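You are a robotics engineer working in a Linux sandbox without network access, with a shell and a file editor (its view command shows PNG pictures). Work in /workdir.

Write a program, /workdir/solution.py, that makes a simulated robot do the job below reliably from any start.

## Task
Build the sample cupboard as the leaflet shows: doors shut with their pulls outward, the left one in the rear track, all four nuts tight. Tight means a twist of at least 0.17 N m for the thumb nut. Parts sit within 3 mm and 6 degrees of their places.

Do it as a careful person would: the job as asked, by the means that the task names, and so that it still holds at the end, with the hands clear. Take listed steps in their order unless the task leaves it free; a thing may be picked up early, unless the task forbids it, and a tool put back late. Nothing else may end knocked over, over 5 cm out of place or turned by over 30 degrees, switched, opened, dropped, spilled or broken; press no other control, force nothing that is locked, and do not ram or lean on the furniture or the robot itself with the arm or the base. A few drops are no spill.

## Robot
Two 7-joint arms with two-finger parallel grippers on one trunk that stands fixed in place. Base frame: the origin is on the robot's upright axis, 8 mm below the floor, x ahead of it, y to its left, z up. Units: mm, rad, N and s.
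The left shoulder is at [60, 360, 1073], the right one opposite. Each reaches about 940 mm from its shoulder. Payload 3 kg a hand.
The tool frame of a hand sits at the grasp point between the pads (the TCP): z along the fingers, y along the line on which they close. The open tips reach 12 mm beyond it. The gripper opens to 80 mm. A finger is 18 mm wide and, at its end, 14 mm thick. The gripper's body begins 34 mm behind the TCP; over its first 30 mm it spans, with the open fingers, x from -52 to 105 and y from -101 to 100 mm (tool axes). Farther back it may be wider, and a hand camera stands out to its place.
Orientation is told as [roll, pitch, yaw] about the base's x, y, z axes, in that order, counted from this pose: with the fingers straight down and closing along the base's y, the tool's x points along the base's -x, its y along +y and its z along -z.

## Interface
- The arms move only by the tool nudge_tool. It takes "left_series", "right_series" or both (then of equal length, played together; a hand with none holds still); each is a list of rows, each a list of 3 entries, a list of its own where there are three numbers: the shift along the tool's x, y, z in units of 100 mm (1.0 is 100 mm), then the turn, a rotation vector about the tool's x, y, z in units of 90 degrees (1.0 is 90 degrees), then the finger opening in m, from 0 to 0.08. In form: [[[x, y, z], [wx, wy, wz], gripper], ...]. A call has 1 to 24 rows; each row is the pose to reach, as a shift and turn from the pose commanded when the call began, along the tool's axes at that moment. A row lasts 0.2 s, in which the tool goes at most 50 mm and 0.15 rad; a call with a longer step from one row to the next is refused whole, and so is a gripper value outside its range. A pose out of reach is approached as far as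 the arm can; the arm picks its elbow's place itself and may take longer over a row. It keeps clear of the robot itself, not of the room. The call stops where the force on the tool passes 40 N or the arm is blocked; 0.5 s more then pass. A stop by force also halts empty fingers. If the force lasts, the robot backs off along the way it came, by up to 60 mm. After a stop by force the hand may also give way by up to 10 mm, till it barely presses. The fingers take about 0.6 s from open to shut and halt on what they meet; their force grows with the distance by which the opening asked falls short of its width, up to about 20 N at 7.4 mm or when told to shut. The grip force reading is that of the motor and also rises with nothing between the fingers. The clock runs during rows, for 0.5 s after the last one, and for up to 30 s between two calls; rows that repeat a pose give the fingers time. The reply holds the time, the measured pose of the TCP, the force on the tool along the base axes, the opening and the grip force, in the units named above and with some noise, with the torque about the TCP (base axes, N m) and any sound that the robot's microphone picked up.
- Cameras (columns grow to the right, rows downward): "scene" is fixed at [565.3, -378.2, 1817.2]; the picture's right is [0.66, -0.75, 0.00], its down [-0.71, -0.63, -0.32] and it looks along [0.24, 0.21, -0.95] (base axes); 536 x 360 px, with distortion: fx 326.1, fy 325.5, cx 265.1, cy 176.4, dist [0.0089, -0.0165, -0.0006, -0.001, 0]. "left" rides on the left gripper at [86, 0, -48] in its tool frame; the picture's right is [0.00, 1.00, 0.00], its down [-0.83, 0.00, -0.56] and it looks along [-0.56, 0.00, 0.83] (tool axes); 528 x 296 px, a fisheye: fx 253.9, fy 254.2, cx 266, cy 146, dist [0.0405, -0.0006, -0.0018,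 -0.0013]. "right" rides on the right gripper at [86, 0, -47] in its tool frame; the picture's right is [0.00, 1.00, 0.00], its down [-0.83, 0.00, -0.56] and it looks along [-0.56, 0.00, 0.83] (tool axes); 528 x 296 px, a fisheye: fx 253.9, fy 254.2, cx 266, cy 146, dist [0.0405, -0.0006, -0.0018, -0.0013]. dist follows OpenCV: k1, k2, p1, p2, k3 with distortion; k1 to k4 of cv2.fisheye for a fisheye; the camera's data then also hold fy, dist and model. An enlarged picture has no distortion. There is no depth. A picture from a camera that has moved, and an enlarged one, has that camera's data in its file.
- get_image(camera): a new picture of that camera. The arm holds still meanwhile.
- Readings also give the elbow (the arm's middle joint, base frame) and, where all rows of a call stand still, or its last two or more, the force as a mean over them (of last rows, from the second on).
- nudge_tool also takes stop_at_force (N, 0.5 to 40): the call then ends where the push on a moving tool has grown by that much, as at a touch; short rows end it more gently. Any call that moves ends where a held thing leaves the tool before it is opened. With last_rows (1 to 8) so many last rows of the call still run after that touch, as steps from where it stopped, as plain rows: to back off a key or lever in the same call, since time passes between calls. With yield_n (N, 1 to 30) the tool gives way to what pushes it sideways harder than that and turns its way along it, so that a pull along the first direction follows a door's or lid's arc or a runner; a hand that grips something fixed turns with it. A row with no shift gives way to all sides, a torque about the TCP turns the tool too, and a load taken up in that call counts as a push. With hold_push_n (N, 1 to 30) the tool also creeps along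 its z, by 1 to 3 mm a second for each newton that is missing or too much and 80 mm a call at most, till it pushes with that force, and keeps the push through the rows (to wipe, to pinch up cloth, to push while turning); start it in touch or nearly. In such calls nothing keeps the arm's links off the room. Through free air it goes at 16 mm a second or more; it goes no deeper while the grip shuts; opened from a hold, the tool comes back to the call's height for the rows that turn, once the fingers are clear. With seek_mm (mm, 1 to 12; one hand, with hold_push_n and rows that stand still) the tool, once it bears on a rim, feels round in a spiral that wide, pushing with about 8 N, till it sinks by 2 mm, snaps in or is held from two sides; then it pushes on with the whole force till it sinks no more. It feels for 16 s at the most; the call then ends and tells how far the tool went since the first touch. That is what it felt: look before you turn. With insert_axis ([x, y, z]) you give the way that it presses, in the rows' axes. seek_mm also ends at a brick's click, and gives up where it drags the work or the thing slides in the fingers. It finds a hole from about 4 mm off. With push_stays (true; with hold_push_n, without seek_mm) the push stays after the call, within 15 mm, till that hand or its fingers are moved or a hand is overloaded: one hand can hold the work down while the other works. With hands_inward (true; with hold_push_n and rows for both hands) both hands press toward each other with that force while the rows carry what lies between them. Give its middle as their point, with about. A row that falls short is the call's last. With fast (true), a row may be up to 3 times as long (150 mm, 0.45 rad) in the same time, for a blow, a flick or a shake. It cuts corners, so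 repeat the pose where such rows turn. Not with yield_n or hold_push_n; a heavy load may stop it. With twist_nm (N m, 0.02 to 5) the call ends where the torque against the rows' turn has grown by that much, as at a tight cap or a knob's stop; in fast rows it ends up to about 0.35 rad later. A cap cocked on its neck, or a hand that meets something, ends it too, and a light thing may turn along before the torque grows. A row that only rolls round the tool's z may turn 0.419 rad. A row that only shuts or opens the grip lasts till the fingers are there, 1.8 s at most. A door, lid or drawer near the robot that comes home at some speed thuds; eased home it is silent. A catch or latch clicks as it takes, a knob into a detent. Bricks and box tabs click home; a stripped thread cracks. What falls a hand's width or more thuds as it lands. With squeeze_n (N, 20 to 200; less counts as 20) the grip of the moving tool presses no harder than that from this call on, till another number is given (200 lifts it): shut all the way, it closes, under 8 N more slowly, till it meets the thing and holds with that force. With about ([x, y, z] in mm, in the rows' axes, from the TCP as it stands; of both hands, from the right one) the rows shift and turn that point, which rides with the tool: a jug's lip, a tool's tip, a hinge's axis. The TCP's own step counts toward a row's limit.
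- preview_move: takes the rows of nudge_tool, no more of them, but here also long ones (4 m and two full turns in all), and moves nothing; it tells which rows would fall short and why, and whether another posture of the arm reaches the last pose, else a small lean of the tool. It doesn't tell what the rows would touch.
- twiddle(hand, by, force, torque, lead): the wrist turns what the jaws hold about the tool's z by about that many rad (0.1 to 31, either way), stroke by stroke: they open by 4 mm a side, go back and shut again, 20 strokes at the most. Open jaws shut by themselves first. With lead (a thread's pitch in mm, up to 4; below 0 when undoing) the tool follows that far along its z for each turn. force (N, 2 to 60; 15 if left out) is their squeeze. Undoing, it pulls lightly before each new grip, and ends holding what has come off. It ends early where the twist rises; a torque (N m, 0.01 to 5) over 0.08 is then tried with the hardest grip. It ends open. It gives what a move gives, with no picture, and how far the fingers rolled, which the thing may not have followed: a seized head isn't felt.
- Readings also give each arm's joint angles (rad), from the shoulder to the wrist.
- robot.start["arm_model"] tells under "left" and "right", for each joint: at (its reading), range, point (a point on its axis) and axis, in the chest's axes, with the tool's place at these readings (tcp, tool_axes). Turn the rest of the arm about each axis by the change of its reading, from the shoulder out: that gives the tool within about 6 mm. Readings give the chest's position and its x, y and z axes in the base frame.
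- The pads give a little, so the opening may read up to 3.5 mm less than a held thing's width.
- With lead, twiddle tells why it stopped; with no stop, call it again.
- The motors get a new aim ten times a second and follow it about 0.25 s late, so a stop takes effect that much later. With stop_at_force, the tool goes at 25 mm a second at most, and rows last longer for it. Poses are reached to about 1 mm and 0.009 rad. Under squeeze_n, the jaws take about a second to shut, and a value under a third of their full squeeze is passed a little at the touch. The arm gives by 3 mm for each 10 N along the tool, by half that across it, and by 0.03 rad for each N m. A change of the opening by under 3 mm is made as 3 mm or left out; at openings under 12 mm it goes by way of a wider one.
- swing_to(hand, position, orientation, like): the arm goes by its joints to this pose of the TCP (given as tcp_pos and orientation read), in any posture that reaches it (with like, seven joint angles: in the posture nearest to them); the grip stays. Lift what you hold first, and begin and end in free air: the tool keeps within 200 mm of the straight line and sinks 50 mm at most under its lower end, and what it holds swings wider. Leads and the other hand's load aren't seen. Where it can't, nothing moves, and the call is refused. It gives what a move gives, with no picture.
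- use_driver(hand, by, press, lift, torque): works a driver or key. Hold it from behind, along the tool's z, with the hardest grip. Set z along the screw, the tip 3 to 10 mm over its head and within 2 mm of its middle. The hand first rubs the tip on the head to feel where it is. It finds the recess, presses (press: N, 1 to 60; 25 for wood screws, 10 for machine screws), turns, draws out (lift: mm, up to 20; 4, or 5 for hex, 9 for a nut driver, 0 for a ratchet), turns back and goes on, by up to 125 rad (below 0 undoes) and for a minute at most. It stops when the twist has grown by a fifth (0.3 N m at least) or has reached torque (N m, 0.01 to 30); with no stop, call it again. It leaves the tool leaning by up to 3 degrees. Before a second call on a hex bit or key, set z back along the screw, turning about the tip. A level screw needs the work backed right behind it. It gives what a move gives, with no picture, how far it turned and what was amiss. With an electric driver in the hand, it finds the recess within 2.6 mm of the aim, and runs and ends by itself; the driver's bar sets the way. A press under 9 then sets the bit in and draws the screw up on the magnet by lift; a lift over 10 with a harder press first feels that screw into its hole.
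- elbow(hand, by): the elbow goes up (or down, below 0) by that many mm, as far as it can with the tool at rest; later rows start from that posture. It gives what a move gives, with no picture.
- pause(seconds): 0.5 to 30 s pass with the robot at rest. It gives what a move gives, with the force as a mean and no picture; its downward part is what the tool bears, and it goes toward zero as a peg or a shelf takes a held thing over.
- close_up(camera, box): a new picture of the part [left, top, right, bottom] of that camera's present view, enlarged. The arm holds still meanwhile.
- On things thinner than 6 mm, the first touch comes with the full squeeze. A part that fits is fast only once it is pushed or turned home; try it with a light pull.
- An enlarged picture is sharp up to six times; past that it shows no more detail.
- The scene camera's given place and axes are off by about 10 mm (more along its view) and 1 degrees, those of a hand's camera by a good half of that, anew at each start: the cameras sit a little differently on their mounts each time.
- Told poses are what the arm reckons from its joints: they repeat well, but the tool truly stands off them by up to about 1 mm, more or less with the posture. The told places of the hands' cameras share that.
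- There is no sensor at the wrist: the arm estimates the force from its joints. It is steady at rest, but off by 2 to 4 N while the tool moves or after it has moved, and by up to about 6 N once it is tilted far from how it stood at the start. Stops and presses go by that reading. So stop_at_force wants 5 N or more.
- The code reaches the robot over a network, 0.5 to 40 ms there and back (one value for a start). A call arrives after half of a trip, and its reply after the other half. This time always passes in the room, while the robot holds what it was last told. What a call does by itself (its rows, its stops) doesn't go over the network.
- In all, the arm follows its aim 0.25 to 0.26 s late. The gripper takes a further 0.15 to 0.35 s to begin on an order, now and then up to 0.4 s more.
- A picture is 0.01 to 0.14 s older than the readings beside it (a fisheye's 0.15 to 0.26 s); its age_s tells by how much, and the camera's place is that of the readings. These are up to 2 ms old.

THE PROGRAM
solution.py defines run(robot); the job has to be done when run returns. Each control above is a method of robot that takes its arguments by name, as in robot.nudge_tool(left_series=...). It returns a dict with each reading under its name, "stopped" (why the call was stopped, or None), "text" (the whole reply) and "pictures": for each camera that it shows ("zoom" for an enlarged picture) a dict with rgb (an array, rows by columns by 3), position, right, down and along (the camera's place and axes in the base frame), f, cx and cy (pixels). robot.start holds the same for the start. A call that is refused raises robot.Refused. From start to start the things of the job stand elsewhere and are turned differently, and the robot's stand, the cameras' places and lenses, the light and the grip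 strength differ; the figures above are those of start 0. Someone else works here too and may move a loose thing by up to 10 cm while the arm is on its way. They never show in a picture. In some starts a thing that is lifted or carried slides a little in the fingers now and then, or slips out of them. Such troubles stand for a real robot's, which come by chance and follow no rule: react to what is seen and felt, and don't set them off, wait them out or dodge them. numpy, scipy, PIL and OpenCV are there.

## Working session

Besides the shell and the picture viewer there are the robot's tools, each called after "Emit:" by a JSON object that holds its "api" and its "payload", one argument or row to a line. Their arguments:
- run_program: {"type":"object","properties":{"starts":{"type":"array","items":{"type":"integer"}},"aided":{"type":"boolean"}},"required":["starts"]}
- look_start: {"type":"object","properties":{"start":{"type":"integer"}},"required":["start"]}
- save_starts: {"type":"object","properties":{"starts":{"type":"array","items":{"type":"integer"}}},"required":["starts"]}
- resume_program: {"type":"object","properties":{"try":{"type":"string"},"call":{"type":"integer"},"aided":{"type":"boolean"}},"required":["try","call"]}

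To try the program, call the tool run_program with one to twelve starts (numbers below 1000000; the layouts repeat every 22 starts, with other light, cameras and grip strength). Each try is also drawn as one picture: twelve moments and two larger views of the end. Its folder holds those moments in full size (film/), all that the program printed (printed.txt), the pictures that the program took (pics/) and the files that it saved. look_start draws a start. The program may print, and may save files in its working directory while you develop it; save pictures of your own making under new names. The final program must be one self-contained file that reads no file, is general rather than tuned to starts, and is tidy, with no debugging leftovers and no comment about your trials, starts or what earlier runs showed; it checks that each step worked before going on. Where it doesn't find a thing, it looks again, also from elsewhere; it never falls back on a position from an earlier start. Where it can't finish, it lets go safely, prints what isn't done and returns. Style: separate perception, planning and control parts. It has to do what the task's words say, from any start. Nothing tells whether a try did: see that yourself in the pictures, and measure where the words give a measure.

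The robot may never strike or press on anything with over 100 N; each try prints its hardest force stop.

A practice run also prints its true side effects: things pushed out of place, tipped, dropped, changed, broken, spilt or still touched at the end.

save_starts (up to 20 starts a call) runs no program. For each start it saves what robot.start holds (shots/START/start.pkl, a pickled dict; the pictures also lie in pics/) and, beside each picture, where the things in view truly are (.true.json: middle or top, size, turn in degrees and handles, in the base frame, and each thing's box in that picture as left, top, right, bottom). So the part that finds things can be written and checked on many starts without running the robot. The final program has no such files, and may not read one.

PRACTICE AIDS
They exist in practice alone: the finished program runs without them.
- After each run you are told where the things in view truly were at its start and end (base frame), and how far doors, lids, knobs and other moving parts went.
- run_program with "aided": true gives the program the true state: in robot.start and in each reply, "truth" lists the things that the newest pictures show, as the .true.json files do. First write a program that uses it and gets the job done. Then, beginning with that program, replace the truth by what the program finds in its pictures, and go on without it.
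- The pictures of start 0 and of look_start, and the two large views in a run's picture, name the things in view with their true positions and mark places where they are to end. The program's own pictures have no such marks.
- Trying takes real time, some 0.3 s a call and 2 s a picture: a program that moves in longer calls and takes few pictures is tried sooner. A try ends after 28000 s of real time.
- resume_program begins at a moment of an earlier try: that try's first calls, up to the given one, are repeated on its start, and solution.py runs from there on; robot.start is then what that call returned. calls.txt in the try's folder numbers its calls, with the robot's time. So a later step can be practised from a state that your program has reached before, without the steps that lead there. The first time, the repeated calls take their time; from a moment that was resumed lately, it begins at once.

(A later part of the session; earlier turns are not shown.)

```bash
cd /workdir && ls && wc -l src/* dev/*.py | tail -60 && cat src/00_head.py src/10_shapes.py src/12_robot.py
```

```text
__pycache__
build.py
dev
mont.py
pics
runs
shots
solution.py
src
start0
   113 src/00_head.py
   216 src/10_shapes.py
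    79 src/12_robot.py
    41 src/14_solids.py
   126 src/16_cupboard.py
   326 src/20_vision.py
   229 src/30_search.py
   487 src/40_plan.py
   210 src/50_control.py
    51 src/52_mover.py
   164 src/54_survey.py
   175 src/56_fitter.py
    92 src/60_job.py
    20 dev/arm.py
    14 dev/calls.py
    27 dev/ctl0.py
    17 dev/e1.py
    23 dev/e2.py
    26 dev/e3.py
    12 dev/e4.py
    16 dev/e5.py
     9 dev/e6.py
    22 dev/e7.py
     9 dev/e8.py
    22 dev/e9.py
     8 dev/ed.py
    37 dev/g1.py
    86 dev/g2.py
    90 dev/hooks.py
    34 dev/ik.py
    31 dev/log.py
     7 dev/m1.py
    26 dev/maps.py
    17 dev/nuts.py
    10 dev/q1.py
     6 dev/q2.py
    18 dev/q3.py
    17 dev/q4.py
    21 dev/q5.py
     8 dev/q6.py
    12 dev/q7.py
    38 dev/rehearse.py
    18 dev/s7.py
    10 dev/slides.py
    11 dev/stats.py
    13 dev/stops.py
    14 dev/swiv.py
    21 dev/synth.py
    18 dev/t1.py
    13 dev/t2.py
    12 dev/t3.py
    14 dev/t4.py
     7 dev/t5.py
    21 dev/tri.py
     5 dev/vis.py
    53 dev/x0.py
  3222 total
"""Builds the sample cupboard with two arms.

The file has five parts: geometry, the kit's shapes, perception, planning and
control; the job at its end ties them together. Units are mm, rad, N and s.
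A pose is a 4 x 4 matrix; unless said otherwise it is given in the base frame.
"""
import itertools
from dataclasses import dataclass, replace
from functools import cache, cached_property

import cv2
import numpy as np
from scipy.spatial import cKDTree
from scipy.spatial.transform import Rotation

# ======================================================================
# Geometry
# ======================================================================

UP = np.array([0.0, 0.0, 1.0])
SIDES = ("left", "right")
FINGERS_DOWN = np.diag([-1.0, 1.0, -1.0, 1.0])


def pose(shift=(0, 0, 0), turn=(0, 0, 0)):
    """The pose with this position and rotation vector."""
    out = np.eye(4)
    out[:3, :3] = cv2.Rodrigues(np.array(turn, float))[0]
    out[:3, 3] = shift
    return out


def at(x=0.0, y=0.0, z=0.0, yaw=0.0):
    return pose((x, y, z), (0, 0, yaw))


def raised(frame, height):
    return at(z=height) @ frame


def inverse(frame):
    out = np.eye(4)
    out[:3, :3] = frame[:3, :3].T
    out[:3, 3] = -frame[:3, :3].T @ frame[:3, 3]
    return out


def apply(frame, points):
    return np.asarray(points, float) @ frame[:3, :3].T + frame[:3, 3]


def turn_of(frame):
    return Rotation.from_matrix(frame[:3, :3]).as_rotvec()


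def yaw_of(frame):
    return np.arctan2(frame[1, 0], frame[0, 0])


def tilt_of(frame):
    return np.arccos(np.clip(frame[2, 2], -1, 1))


def upright(frame):
    return at(*frame[:3, 3], yaw=yaw_of(frame))


def wrap(angle, period=2 * np.pi):
    return (angle + period / 2) % period - period / 2


def unit(vectors):
    return vectors / (np.linalg.norm(vectors, axis=-1, keepdims=True) + 1e-12)


def step_between(start, end):
    """Shift and turn from one pose to another, along the first one's axes."""
    relative = inverse(start) @ end
    return np.r_[relative[:3, 3], turn_of(relative)]


def stepped(frame, step):
    return frame @ pose(step[:3], step[3:])


def distance(start, end):
    """How far two poses are apart: (mm, rad)."""
    step = step_between(start, end)
    return np.linalg.norm(step[:3]), np.linalg.norm(step[3:])


def between(start, end, length, angle):
    """Poses on the straight way to end, no farther apart than length and angle."""
    step = step_between(start, end)
    count = int(max(1, np.ceil(np.linalg.norm(step[:3]) / length),
                    np.ceil(np.linalg.norm(step[3:]) / angle)))
    return [stepped(start, step * k / count) for k in range(1, count + 1)]


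def without(things, *unwanted):
    return [thing for thing in things if thing not in unwanted]


def placed(frame, position):
    """The same orientation at another position."""
    return at(*(position - frame[:3, 3])) @ frame


def spun(frame, yaw):
    """The pose turned on the spot about the upright."""
    return placed(at(yaw=yaw) @ frame, frame[:3, 3])


# ======================================================================
# The kit's shapes
# ======================================================================


def span(value):
    """A (low, high) pair, or a width that is centred on zero."""
    return (-value / 2, value / 2) if np.isscalar(value) else tuple(sorted(value))


def block(x, y, z):
    return np.array([span(x), span(y), span(z)], float).T


def around(middle, width):
    return middle - width / 2, middle + width / 2


class Shape:
    """Blocks and upright cylinders, with the edges that a camera sees of them.

    The origin is the middle of the foot. rods are (x, y, radius, low, high),
    rings are (centre, radius, axis) and lines are pairs of points on a face.
    The true edges stray from these by about roughness.
    """

    def __init__(self, name, blocks=(), rods=(), rings=(), lines=(), symmetry=2, roughness=0.12):
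        self.name, self.symmetry, self.roughness = name, symmetry, roughness
        self.blocks = np.array(blocks, float).reshape(-1, 2, 3)
        self.rods = np.array(rods, float).reshape(-1, 5)
        self.solids = np.array(list(self.blocks) + [
            block(around(x, 2 * r), around(y, 2 * r), (low, high)) for x, y, r, low, high in rods])
        self.low, self.high = self.solids[:, 0].min(0), self.solids[:, 1].max(0)
        self.middle = (self.low + self.high) / 2
        self.height = self.high[2]
        self.corners = np.array(list(itertools.product(*zip(self.low, self.high))))
        self.rounding = np.r_[np.zeros(len(self.blocks)), np.ptp(self.solids[len(self.blocks):], axis=1).min(1) / 2]
        self.rings, self.lines = rings, lines

    @cached_property
    def pieces(self):
        pieces = [edge for low, high in self.blocks for edge in self._block_edges(low, high)]
        pieces += [self._line(*ends) for ends in self.lines]
        pieces += [arc for ring in self.rings for arc in self._ring(*ring)]
        return [piece for piece in pieces if len(piece[0])]

    @cached_property
    def edges(self):
        return self._joined(self.pieces)

    @staticmethod
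    def _joined(pieces):
        numbers = [np.full(len(points), k) for k, (points, _) in enumerate(pieces)]
        return (np.concatenate([p for p, _ in pieces]), np.concatenate([t for _, t in pieces]),
                np.concatenate(numbers))

    @staticmethod
    def _line(start, end):
        start, end = np.array(start, float), np.array(end, float)
        length, tangent = np.linalg.norm(end - start), unit(end - start)
        along = np.linspace(1, length - 1, int(length - 0.9) if length > 3.5 else 0)
        return start + along[:, None] * tangent, np.tile(tangent, (len(along), 1))

    @staticmethod
    def _ring(centre, radius, axis):
        first, second = np.eye(3)[(axis + 1) % 3], np.eye(3)[(axis + 2) % 3]
        angles = np.linspace(0, 2 * np.pi, 4 * int(2 * radius + 0.1), endpoint=False)
        for arc in np.split(angles[:, None], 4):
            yield (np.array(centre) + radius * (np.cos(arc) * first + np.sin(arc) * second),
                   np.cos(arc) * second - np.sin(arc) * first)

    def _block_edges(self, low, high):
        """The stretches of a block's edges that stick out of the whole shape."""
        for axis in range(3):
            others = [k for k in range(3) if k != axis]
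            for corner in itertools.product(*[(low[k], high[k]) for k in others]):
                start, end = low.copy(), high.copy()
                start[others] = end[others] = corner
                points, tangents = self._line(start, end)
                filled = np.zeros(len(points), int)
                for signs in itertools.product((-0.2, 0.2), repeat=2):
                    probe = points[:, None].copy()
                    probe[:, 0, others] += signs
                    filled += ((probe > self.blocks[:, 0]) & (probe < self.blocks[:, 1])).all(2).any(1)
                yield points[filled == 1], tangents[filled == 1]

    def edges_from(self, eye):
        """Points, tangents and edge numbers, with the cylinders' outlines as seen from eye."""
        if not len(self.rods):
            return self.edges
        pieces = list(self.pieces)
        for x, y, radius, low, high in self.rods:
            towards = np.arctan2(eye[1] - y, eye[0] - x)
            half = np.arccos(min(1.0, radius / (np.hypot(eye[0] - x, eye[1] - y) + 1e-9)))
            for angle in (towards - half, towards + half):
                u, v = x + radius * np.cos(angle), y + radius * np.sin(angle)
                pieces.append(self._line((u, v, low), (u, v, high)))
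        return self._joined(pieces)

    def hides(self, points, eye, margin):
        """Which points the shape, grown by margin, hides from eye."""
        ray = eye - points
        ray[np.abs(ray) < 1e-9] = 1e-9

        def crossing(low, high, origin, way):
            a, b = (low - margin - origin) / way, (high + margin - origin) / way
            return np.maximum(np.minimum(a, b).max(-1), 0), np.minimum(np.maximum(a, b).min(-1), 1)

        hidden = np.zeros(len(points), bool)
        near = np.flatnonzero(np.less(*crossing(self.low, self.high, points, ray)))
        if not len(near):
            return hidden
        points, ray = points[near], ray[near]
        hit = np.less(*crossing(self.blocks[:, 0], self.blocks[:, 1], points[:, None], ray[:, None])).any(1)
        for x, y, radius, low, high in self.rods:
            enter, leave = crossing(low, high, points[:, 2:], ray[:, 2:])
            offset, square = points[:, :2] - (x, y), (ray[:, :2] ** 2).sum(1)
            closest = np.clip(-(offset * ray[:, :2]).sum(1) / square, enter, leave)
            gap = np.linalg.norm(offset + closest[:, None] * ray[:, :2], axis=1)
            hit |= (enter < leave) & (gap < radius + margin)
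        hidden[near] = hit
        return hidden


@dataclass(eq=False)
class Body:
    """A shape at a pose."""
    shape: Shape
    pose: np.ndarray

    @property
    def middle(self):
        return apply(self.pose, self.shape.middle)

    @property
    def corners(self):
        return apply(self.pose, self.shape.corners)

    def carries(self, part):
        """Whether the part stands on this body."""
        foot = apply(inverse(self.pose), part.pose[:3, 3]) - 4 * UP
        return bool(((foot > self.shape.low) & (foot < self.shape.high)).all()) and tilt_of(part.pose) < 0.2


def fluted_panel(name, width, height, flutes, blocks=(), rings=(), symmetry=2):
    """A twin-wall panel; the mouths of its flutes show in its upper and lower edge."""
    pitch = (width - 1.25) / flutes
    lines = []
    for k, z in itertools.product(range(flutes), (0, height)):
        left, right = around((k - (flutes - 1) / 2) * pitch, pitch - 1.25)
        mouth = [(left, -2.75, z), (right, -2.75, z), (right, 2.75, z), (left, 2.75, z)]
        lines += list(zip(mouth, mouth[1:] + mouth[:1]))
    return Shape(name, [block(width, 8, (0, height)), *blocks], rings=rings, lines=lines, symmetry=symmetry)


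FLOOR = 15.0            # the base plate's upper face above the table
ROD_TIP = 169.0
ROD_PLACES = [(x, y) for y in (55.0, -55.0) for x in (-135.0, 135.0)]
POST_HEIGHT = 130.0
SIGNS = (-1, 1)

# The cupboard's front is towards -y; its left side, seen from there, towards -x.
BASE = Shape(
    "base",
    [block(299.7, 139.7, (3.7, FLOOR))]
    + [block(around(x, 9.7), around(y, 9.7), (FLOOR, FLOOR + 14)) for x, y in ROD_PLACES]
    + [block(241.8, around(y, 1.95), (FLOOR, FLOOR + 20)) for y in (-66.6, -55, -43.4)]
    + [block(around(6 * s, 1.95), (-43, 40.5), (FLOOR, FLOOR + 15)) for s in SIGNS]
    + [block(13.95, (40.5, 42.4), (FLOOR, FLOOR + 15))],
    rods=[(x, y, 2.95, FLOOR + 14, ROD_TIP - 1.5) for x, y in ROD_PLACES],
    rings=[((x, y, ROD_TIP - 0.3), 2.0, 2) for x, y in ROD_PLACES], symmetry=1)
POST = Shape(
    "corner post",
    [block((4.7 * a, 12.8 * a), (4.7 * b, 12.8 * b), (0, POST_HEIGHT)) for a in SIGNS for b in SIGNS]
    + [block((5.5 * s, 8 * s), 16, (0, POST_HEIGHT)) for s in SIGNS]
    + [block(16, (5.5 * s, 8 * s), (0, POST_HEIGHT)) for s in SIGNS], symmetry=4)
BACK = fluted_panel("back panel", 252.4, 129.4, 15)
SIDE = fluted_panel("side panel", 92.4, 129.4, 5, [block(59.8, (-16, -4), (61.3, 68.3))], symmetry=1)
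DIVIDER = fluted_panel("divider", 78, 68, 5)
DOOR = fluted_panel("door", 128, 126, 8, symmetry=1,
                    rings=[((-42, 4.1 * s, 63), r, 1) for s in SIGNS for r in (8.4, 11.5)])
PANELS = (BACK, SIDE, DIVIDER, DOOR)
SHELF = Shape("shelf", [block(258, 80, (0, 8))] + [block(199.6, (34.2 * s, 38.9 * s), (8, 24)) for s in SIGNS])
TOP = Shape(
    "top",
    [block(299.7, 139.7, (0, 10)), block(110, 13.2, (32.8, 45.8))]
    + [block(around(46 * s, 11.4), 11.4, (10, 32.8)) for s in SIGNS]
    + [block(236, around(y, 2), (-8, 0)) for y in (-68.4, -41.6)],
    rings=[((x, y, 10), 4.05, 2) for x, y in ROD_PLACES], symmetry=1)
NUT = Shape("thumb nut", rods=[(0, 0, 11.75, 4.8, 15.3), (0, 0, 8, 0, 16)], symmetry=0, roughness=0.4,
            rings=[((0, 0, 15.3), 11.75, 2), ((0, 0, 16), 3.1, 2), ((0, 0, 4.8), 11.75, 2)])
RACK_SLOTS = (-93, -31, 31, 93)
RACK = Shape("rack", [block(250, 216, (0, 8))]
             + [block(250, around(y + 9.8 * s, 9.8), (8, 30)) for y in RACK_SLOTS for s in SIGNS])
PEGS = (-90, -30, 30, 90)
STAND = Shape("stand", [block(240, 47.6, (0, 12))] + [block(around(x, 9), 9, (12, 52)) for x in PEGS])
BEARER = Shape("bearer", [block(240, 24, (0, 5))] + [block(around(100 * s, 20), 112, (0, 14)) for s in SIGNS])
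LEAFLET = Shape("leaflet", [block(424, (0, 2), (0, 303))])

# The edges that tell a part's front from its back.
TELLTALES = {
    BASE: Shape("tracks", BASE.blocks[5:8]),
    SIDE: Shape("ledge", SIDE.blocks[1:]),
    DOOR: Shape("pull", [block(1, 1, (62, 63))], rings=DOOR.rings),
    TOP: Shape("rail", TOP.blocks[4:5]),
}
HALF_TURN = at(yaw=np.pi)

# How the kit comes: each group's first member carries the others.
RACKED = [Body(RACK, at()), Body(DIVIDER, at(30, RACK_SLOTS[0], 9)), Body(BACK, at(0, RACK_SLOTS[3], 9))] + [
    Body(shape, at(x, y, 9)) for shape, x in ((SIDE, 80), (DOOR, -62)) for y in RACK_SLOTS[1:3]]
STANDING = [Body(STAND, at())] + [Body(POST, at(x, 0, 12)) for x in PEGS]
LEANING_LEAFLET = Body(LEAFLET, pose((0, 0, 2), (-np.pi / 6, 0, 0)))
KIT = [RACKED, STANDING, [Body(SHELF, at())], [Body(TOP, at(z=14))]]


# ======================================================================
# The robot's shapes
# ======================================================================

FINGER_TIP = 10.0       # how far the pads reach beyond the TCP
PAD_MIDDLE = 2.5
PAD_REAR = -5.3
WRIST_TO_TCP = 207.0
WRIST_OFFSET = 88.0
ELBOW_OFFSET = 82.5
UPPER_ARM_LENGTH = 316.0
FOREARM_LENGTH = 384.0
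ELBOW_SIZE = 128.0      # the elbow's middle keeps at least so far from a wall

PALM = Shape("palm", [block(48, 203, (-66, -33.5)), block(64, 203, (-105, -60)), block((-53, 0), 90, (-100, -44))],
             rods=[(0, 0, 48, -WRIST_TO_TCP - 95, -70)])
CAMERA = Shape("camera", [block((20, 106), 64, (-95, -33.5))], rods=[(45, 45 * s, 24, -150, -100) for s in SIGNS])
# Seen from the wrist, the elbow lies towards -z and the other arm towards +y.
WRIST = Shape("wrist", rods=[(0, 0, 52, -135, 65)])
FOREARM = Shape("forearm", rods=[(0, 90, 42, -270, 40), (0, 45, 52, -330, -130), (0, 0, 62, -FOREARM_LENGTH - 60, -150)])
UPPER_ARM = Shape("upper arm", rods=[(0, 0, 90, 0, UPPER_ARM_LENGTH + 90)])


@cache
def fingers(gap):
    return Shape("fingers", [block(width, (s * (gap / 2 + inner), s * (gap / 2 + outer)), z) for s in SIGNS
                             for width, inner, outer, z in ((18, 0, 14, (PAD_REAR, FINGER_TIP)),
                                                            (20, 7, 21, (-14, -5)), (22, 7, 27, (-34, -14)))])


@cache
def finger_marks(gap):
    """The edges of the fingertips that the hand's own camera sees clearly."""
    lines = [((9, 1, FINGER_TIP), (9, 13, FINGER_TIP)), ((9, 9.1, PAD_REAR), (9, 9.1, 9)),
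             ((9, 14, PAD_REAR), (9, 14, 8)), ((-9, 0, PAD_REAR), (-9, 7, PAD_REAR)),
             ((9, 0, PAD_REAR), (9, 8, PAD_REAR))]
    return Shape("finger marks", [block(1, 1, (-60, -59))],
                 lines=[[(x, s * (gap / 2 + y), z) for x, y, z in line] for s in SIGNS for line in lines])


class Chain:
    """An arm's joints, from the model that the robot tells."""

    def __init__(self, model, chest, tool):
        self.zero, self.tool = np.array(model["at"]), tool
        self.points, self.axes = apply(chest, model["point"]), unit(np.array(model["axis"]) @ chest[:3, :3].T)
        self.ranges = np.array(model["range"])

    def allows(self, joints):
        return (np.abs(joints - self.ranges.mean(1)) < np.ptp(self.ranges, axis=1) / 2 - 0.03).all()

    def forward(self, joints):
        """The tool's pose, the elbow, and how each joint moves the tool."""
        moved, points, axes = np.eye(4), [], []
        for point, axis, angle in zip(self.points, self.axes, joints - self.zero):
            points.append(apply(moved, point))
            axes.append(moved[:3, :3] @ axis)
            moved = moved @ pose(point, axis * angle) @ pose(-point)
        tool = moved @ self.tool
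        return tool, points[3], np.c_[np.cross(axes, tool[:3, 3] - points), axes].T

    def reach(self, joints, goal):
        """The joint angles and the elbow at a nearby pose, reached as rows do it: with the least change."""
        for _ in range(3):
            tool, elbow, slope = self.forward(joints)
            joints = joints + np.linalg.pinv(slope) @ np.r_[(goal - tool)[:3, 3], turn_of(goal @ inverse(tool))]
        return joints, elbow

    def swivels(self, joints, sign):
        """Joint angles and elbows as the arm swivels one way round with its tool at rest."""
        tool, _, slope = self.forward(joints)
        way = sign * np.linalg.svd(slope)[2][-1]
        for _ in range(10):
            idle = np.linalg.svd(self.forward(joints)[2])[2][-1]
            way = idle * np.sign(idle @ way)
            joints, elbow = self.reach(joints + 0.18 * way, tool)
            yield joints, elbow
```

```bash
cd /workdir && cat src/14_solids.py src/16_cupboard.py
```

```text
class Solids:
    """The solids of some bodies as rounded boxes, for measuring clearances."""

    def __init__(self, bodies):
        self.centres = np.concatenate([apply(b.pose, b.shape.solids.mean(1)) for b in bodies])
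        self.axes = np.concatenate([np.broadcast_to(b.pose[:3, :3].T, (len(b.shape.solids), 3, 3)) for b in bodies])
        self.radii = np.concatenate([b.shape.rounding for b in bodies])
        sizes = np.concatenate([b.shape.solids[:, 1] - b.shape.solids[:, 0] for b in bodies])
        self.halves = sizes / 2 - self.radii[:, None]
        self.reach = (np.abs(self.axes) * self.halves[:, :, None]).sum(1) + self.radii[:, None]

    def nearest(self, chosen, points):
        """The point of each chosen box that is nearest to a point."""
        axes, centres, halves = self.axes[chosen], self.centres[chosen], self.halves[chosen]
        local = np.einsum("nij,nj->ni", axes, points - centres).clip(-halves, halves)
        return centres + np.einsum("nij,ni->nj", axes, local)

    def clearance(self, other, enough=40.0):
        """The least gap to the other solids, below zero where they overlap, and enough at the most."""
        apart = np.abs(self.centres[:, None] - other.centres) - self.reach[:, None] - other.reach
        mine, theirs = np.nonzero((apart < enough).all(2))
        if not len(mine):
            return enough
        there = other.centres[theirs]
        for _ in range(3):
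            here = self.nearest(mine, there)
            there = other.nearest(theirs, here)
        crossed = np.cross(self.axes[mine][:, :, None], other.axes[theirs][:, None]).reshape(-1, 9, 3)
        ways = np.concatenate([self.axes[mine], other.axes[theirs], crossed, (there - here)[:, None]], axis=1)
        ways = unit(ways + 1e-6 * UP)
        gaps = np.abs(np.einsum("nkj,nj->nk", ways, other.centres[theirs] - self.centres[mine]))
        for solids, chosen in ((self, mine), (other, theirs)):
            gaps -= (np.abs(ways @ solids.axes[chosen].transpose(0, 2, 1)) * solids.halves[chosen][:, None]).sum(2)
            gaps -= solids.radii[chosen][:, None]
        return min(enough, gaps.max(1).min())


def clearance(bodies, others, enough=40.0):
    return Solids(bodies).clearance(Solids(others), enough) if bodies and others else enough


# ======================================================================
# The cupboard and the workplace
# ======================================================================

SAG = 12.0      # how far a part may have slid down in the fingers


class Trouble(Exception):
    """A step didn't work out."""


class Missing(Trouble):
    """A part isn't where it should be."""

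    def __init__(self, part, how="isn't where it was"):
        super().__init__(f"the {part.shape.name} {how}")
        self.part = part


@dataclass(eq=False)
class Seat:
    """A part's place on the base.

    depth is how far the part goes down in its close fit, and posts are the seats
    of the posts whose slots guide it. It goes down slide mm along its x from its
    place, and is let go drop mm over it.
    """
    name: str
    shape: Shape
    pose: np.ndarray
    depth: float
    posts: tuple = ()
    slide: float = 0.0
    drop: float = 0.0

    @property
    def hover(self):
        """The height, a little over the rods, at which the part waits to be measured."""
        return ROD_TIP + 12 + SAG - self.pose[2, 3]


CORNERS = ("rear left", "rear right", "front left", "front right")
POST_SEATS = [Seat(f"{name} post", POST, at(x + 0.3 * np.sign(x), y + 0.3 * np.sign(y), FLOOR), 14)
              for name, (x, y) in zip(CORNERS, ROD_PLACES)]
BACK_SEAT = Seat("back panel", BACK, at(0, 55, FLOOR), POST_HEIGHT, tuple(POST_SEATS[:2]))
SIDE_SEATS = [Seat("left side panel", SIDE, at(-135, 0, FLOOR, np.pi / 2), POST_HEIGHT, tuple(POST_SEATS[::2])),
              Seat("right side panel", SIDE, at(135, 0, FLOOR, -np.pi / 2), POST_HEIGHT, tuple(POST_SEATS[1::2]))]
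DIVIDER_SEAT = Seat("divider", DIVIDER, at(0, -0.8, FLOOR, np.pi / 2), 15)
SHELF_SEAT = Seat("shelf", SHELF, at(0, 0, FLOOR + 68.3), POST_HEIGHT - 68.3, drop=6)
DOOR_SEATS = [Seat("left door", DOOR, at(-57.8, -49.2, FLOOR + 2), 18, slide=4),
              Seat("right door", DOOR, at(57.8, -60.8, FLOOR + 2, np.pi), 18, slide=4)]
TOP_SEAT = Seat("top", TOP, at(0, 0, FLOOR + POST_HEIGHT), ROD_TIP - FLOOR - POST_HEIGHT)
NUT_SEATS = [Seat(f"{name} nut", NUT, at(x, y, FLOOR + POST_HEIGHT + 10), TOP_SEAT.depth - 10)
             for name, (x, y) in zip(CORNERS, ROD_PLACES)]
WALL_SEATS = [*POST_SEATS, BACK_SEAT, *SIDE_SEATS]
STEPS = [POST_SEATS, [BACK_SEAT], SIDE_SEATS, [DIVIDER_SEAT], [SHELF_SEAT],
         DOOR_SEATS[:1], DOOR_SEATS[1:], [TOP_SEAT], NUT_SEATS]

TABLE = Shape("table", [block((0, 900), (-2500, 0), (-40, -1))])
WALL = Shape("wall", [block((-900, 900), (-12, 100), (-700, 1200))])


class Scene:
    """What is known of the things on the table."""

    def __init__(self, base):
        self.base = base
        self.table = base.pose[2, 3]
        self.room = []          # the table and the wall at its left end
        self.fixtures = []      # things that are no part of the cupboard
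        self.loose = []         # parts that are still to go in
        self.fitted = {}        # the part in each seat

    @property
    def cupboard(self):
        return [self.base, *self.fitted.values()]

    @property
    def things(self):
        return [*self.cupboard, *self.loose, *self.fixtures]

    @property
    def obstacles(self):
        return self.things + self.room

    @property
    def corner(self):
        """The table's front left corner, x pointing to its back."""
        return self.room[0].pose

    def edge_gap(self, body):
        """How far a body keeps from the table's front edge."""
        return apply(inverse(self.corner), body.corners)[:, 0].min()

    def spare(self, shape):
        return [part for part in self.loose if part.shape is shape]

    def group_of(self, body):
        """The bodies that move with this one; the first carries the others."""
        groups = [[carrier, *[part for part in self.loose if carrier.carries(part)]]
                  for carrier in self.fixtures if carrier.shape in (RACK, STAND)]
        return next((group for group in [self.cupboard, *groups] if body in group), [body])

    def note(self, body, frame):
        """Takes note that a body is at frame; its group has slid along with it."""
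        group = self.group_of(body)
        shift = frame @ inverse(body.pose)
        if body is not group[0]:
            shift = at(*frame[:2, 3], yaw=yaw_of(shift)) @ at(*-body.pose[:2, 3])
        for member in group:
            member.pose = shift @ member.pose
        body.pose = frame

    def place_of(self, seat):
        """The pose in which a part goes down into its seat."""
        place = self.base.pose @ seat.pose
        if not seat.posts:
            return place
        mouths = []
        for post in (self.fitted[post_seat] for post_seat in seat.posts):
            slots = [(10.4 * x, 10.4 * y, POST_HEIGHT) for x, y in ((1, 0), (0, 1), (-1, 0), (0, -1))]
            mouths.append(min(apply(inverse(place) @ post.pose, slots), key=lambda mouth: abs(mouth[0])))
        middle, run = np.mean(mouths, axis=0), mouths[1] - mouths[0]
        return place @ at(*middle[:2], yaw=np.arctan(run[1] / run[0]))
```

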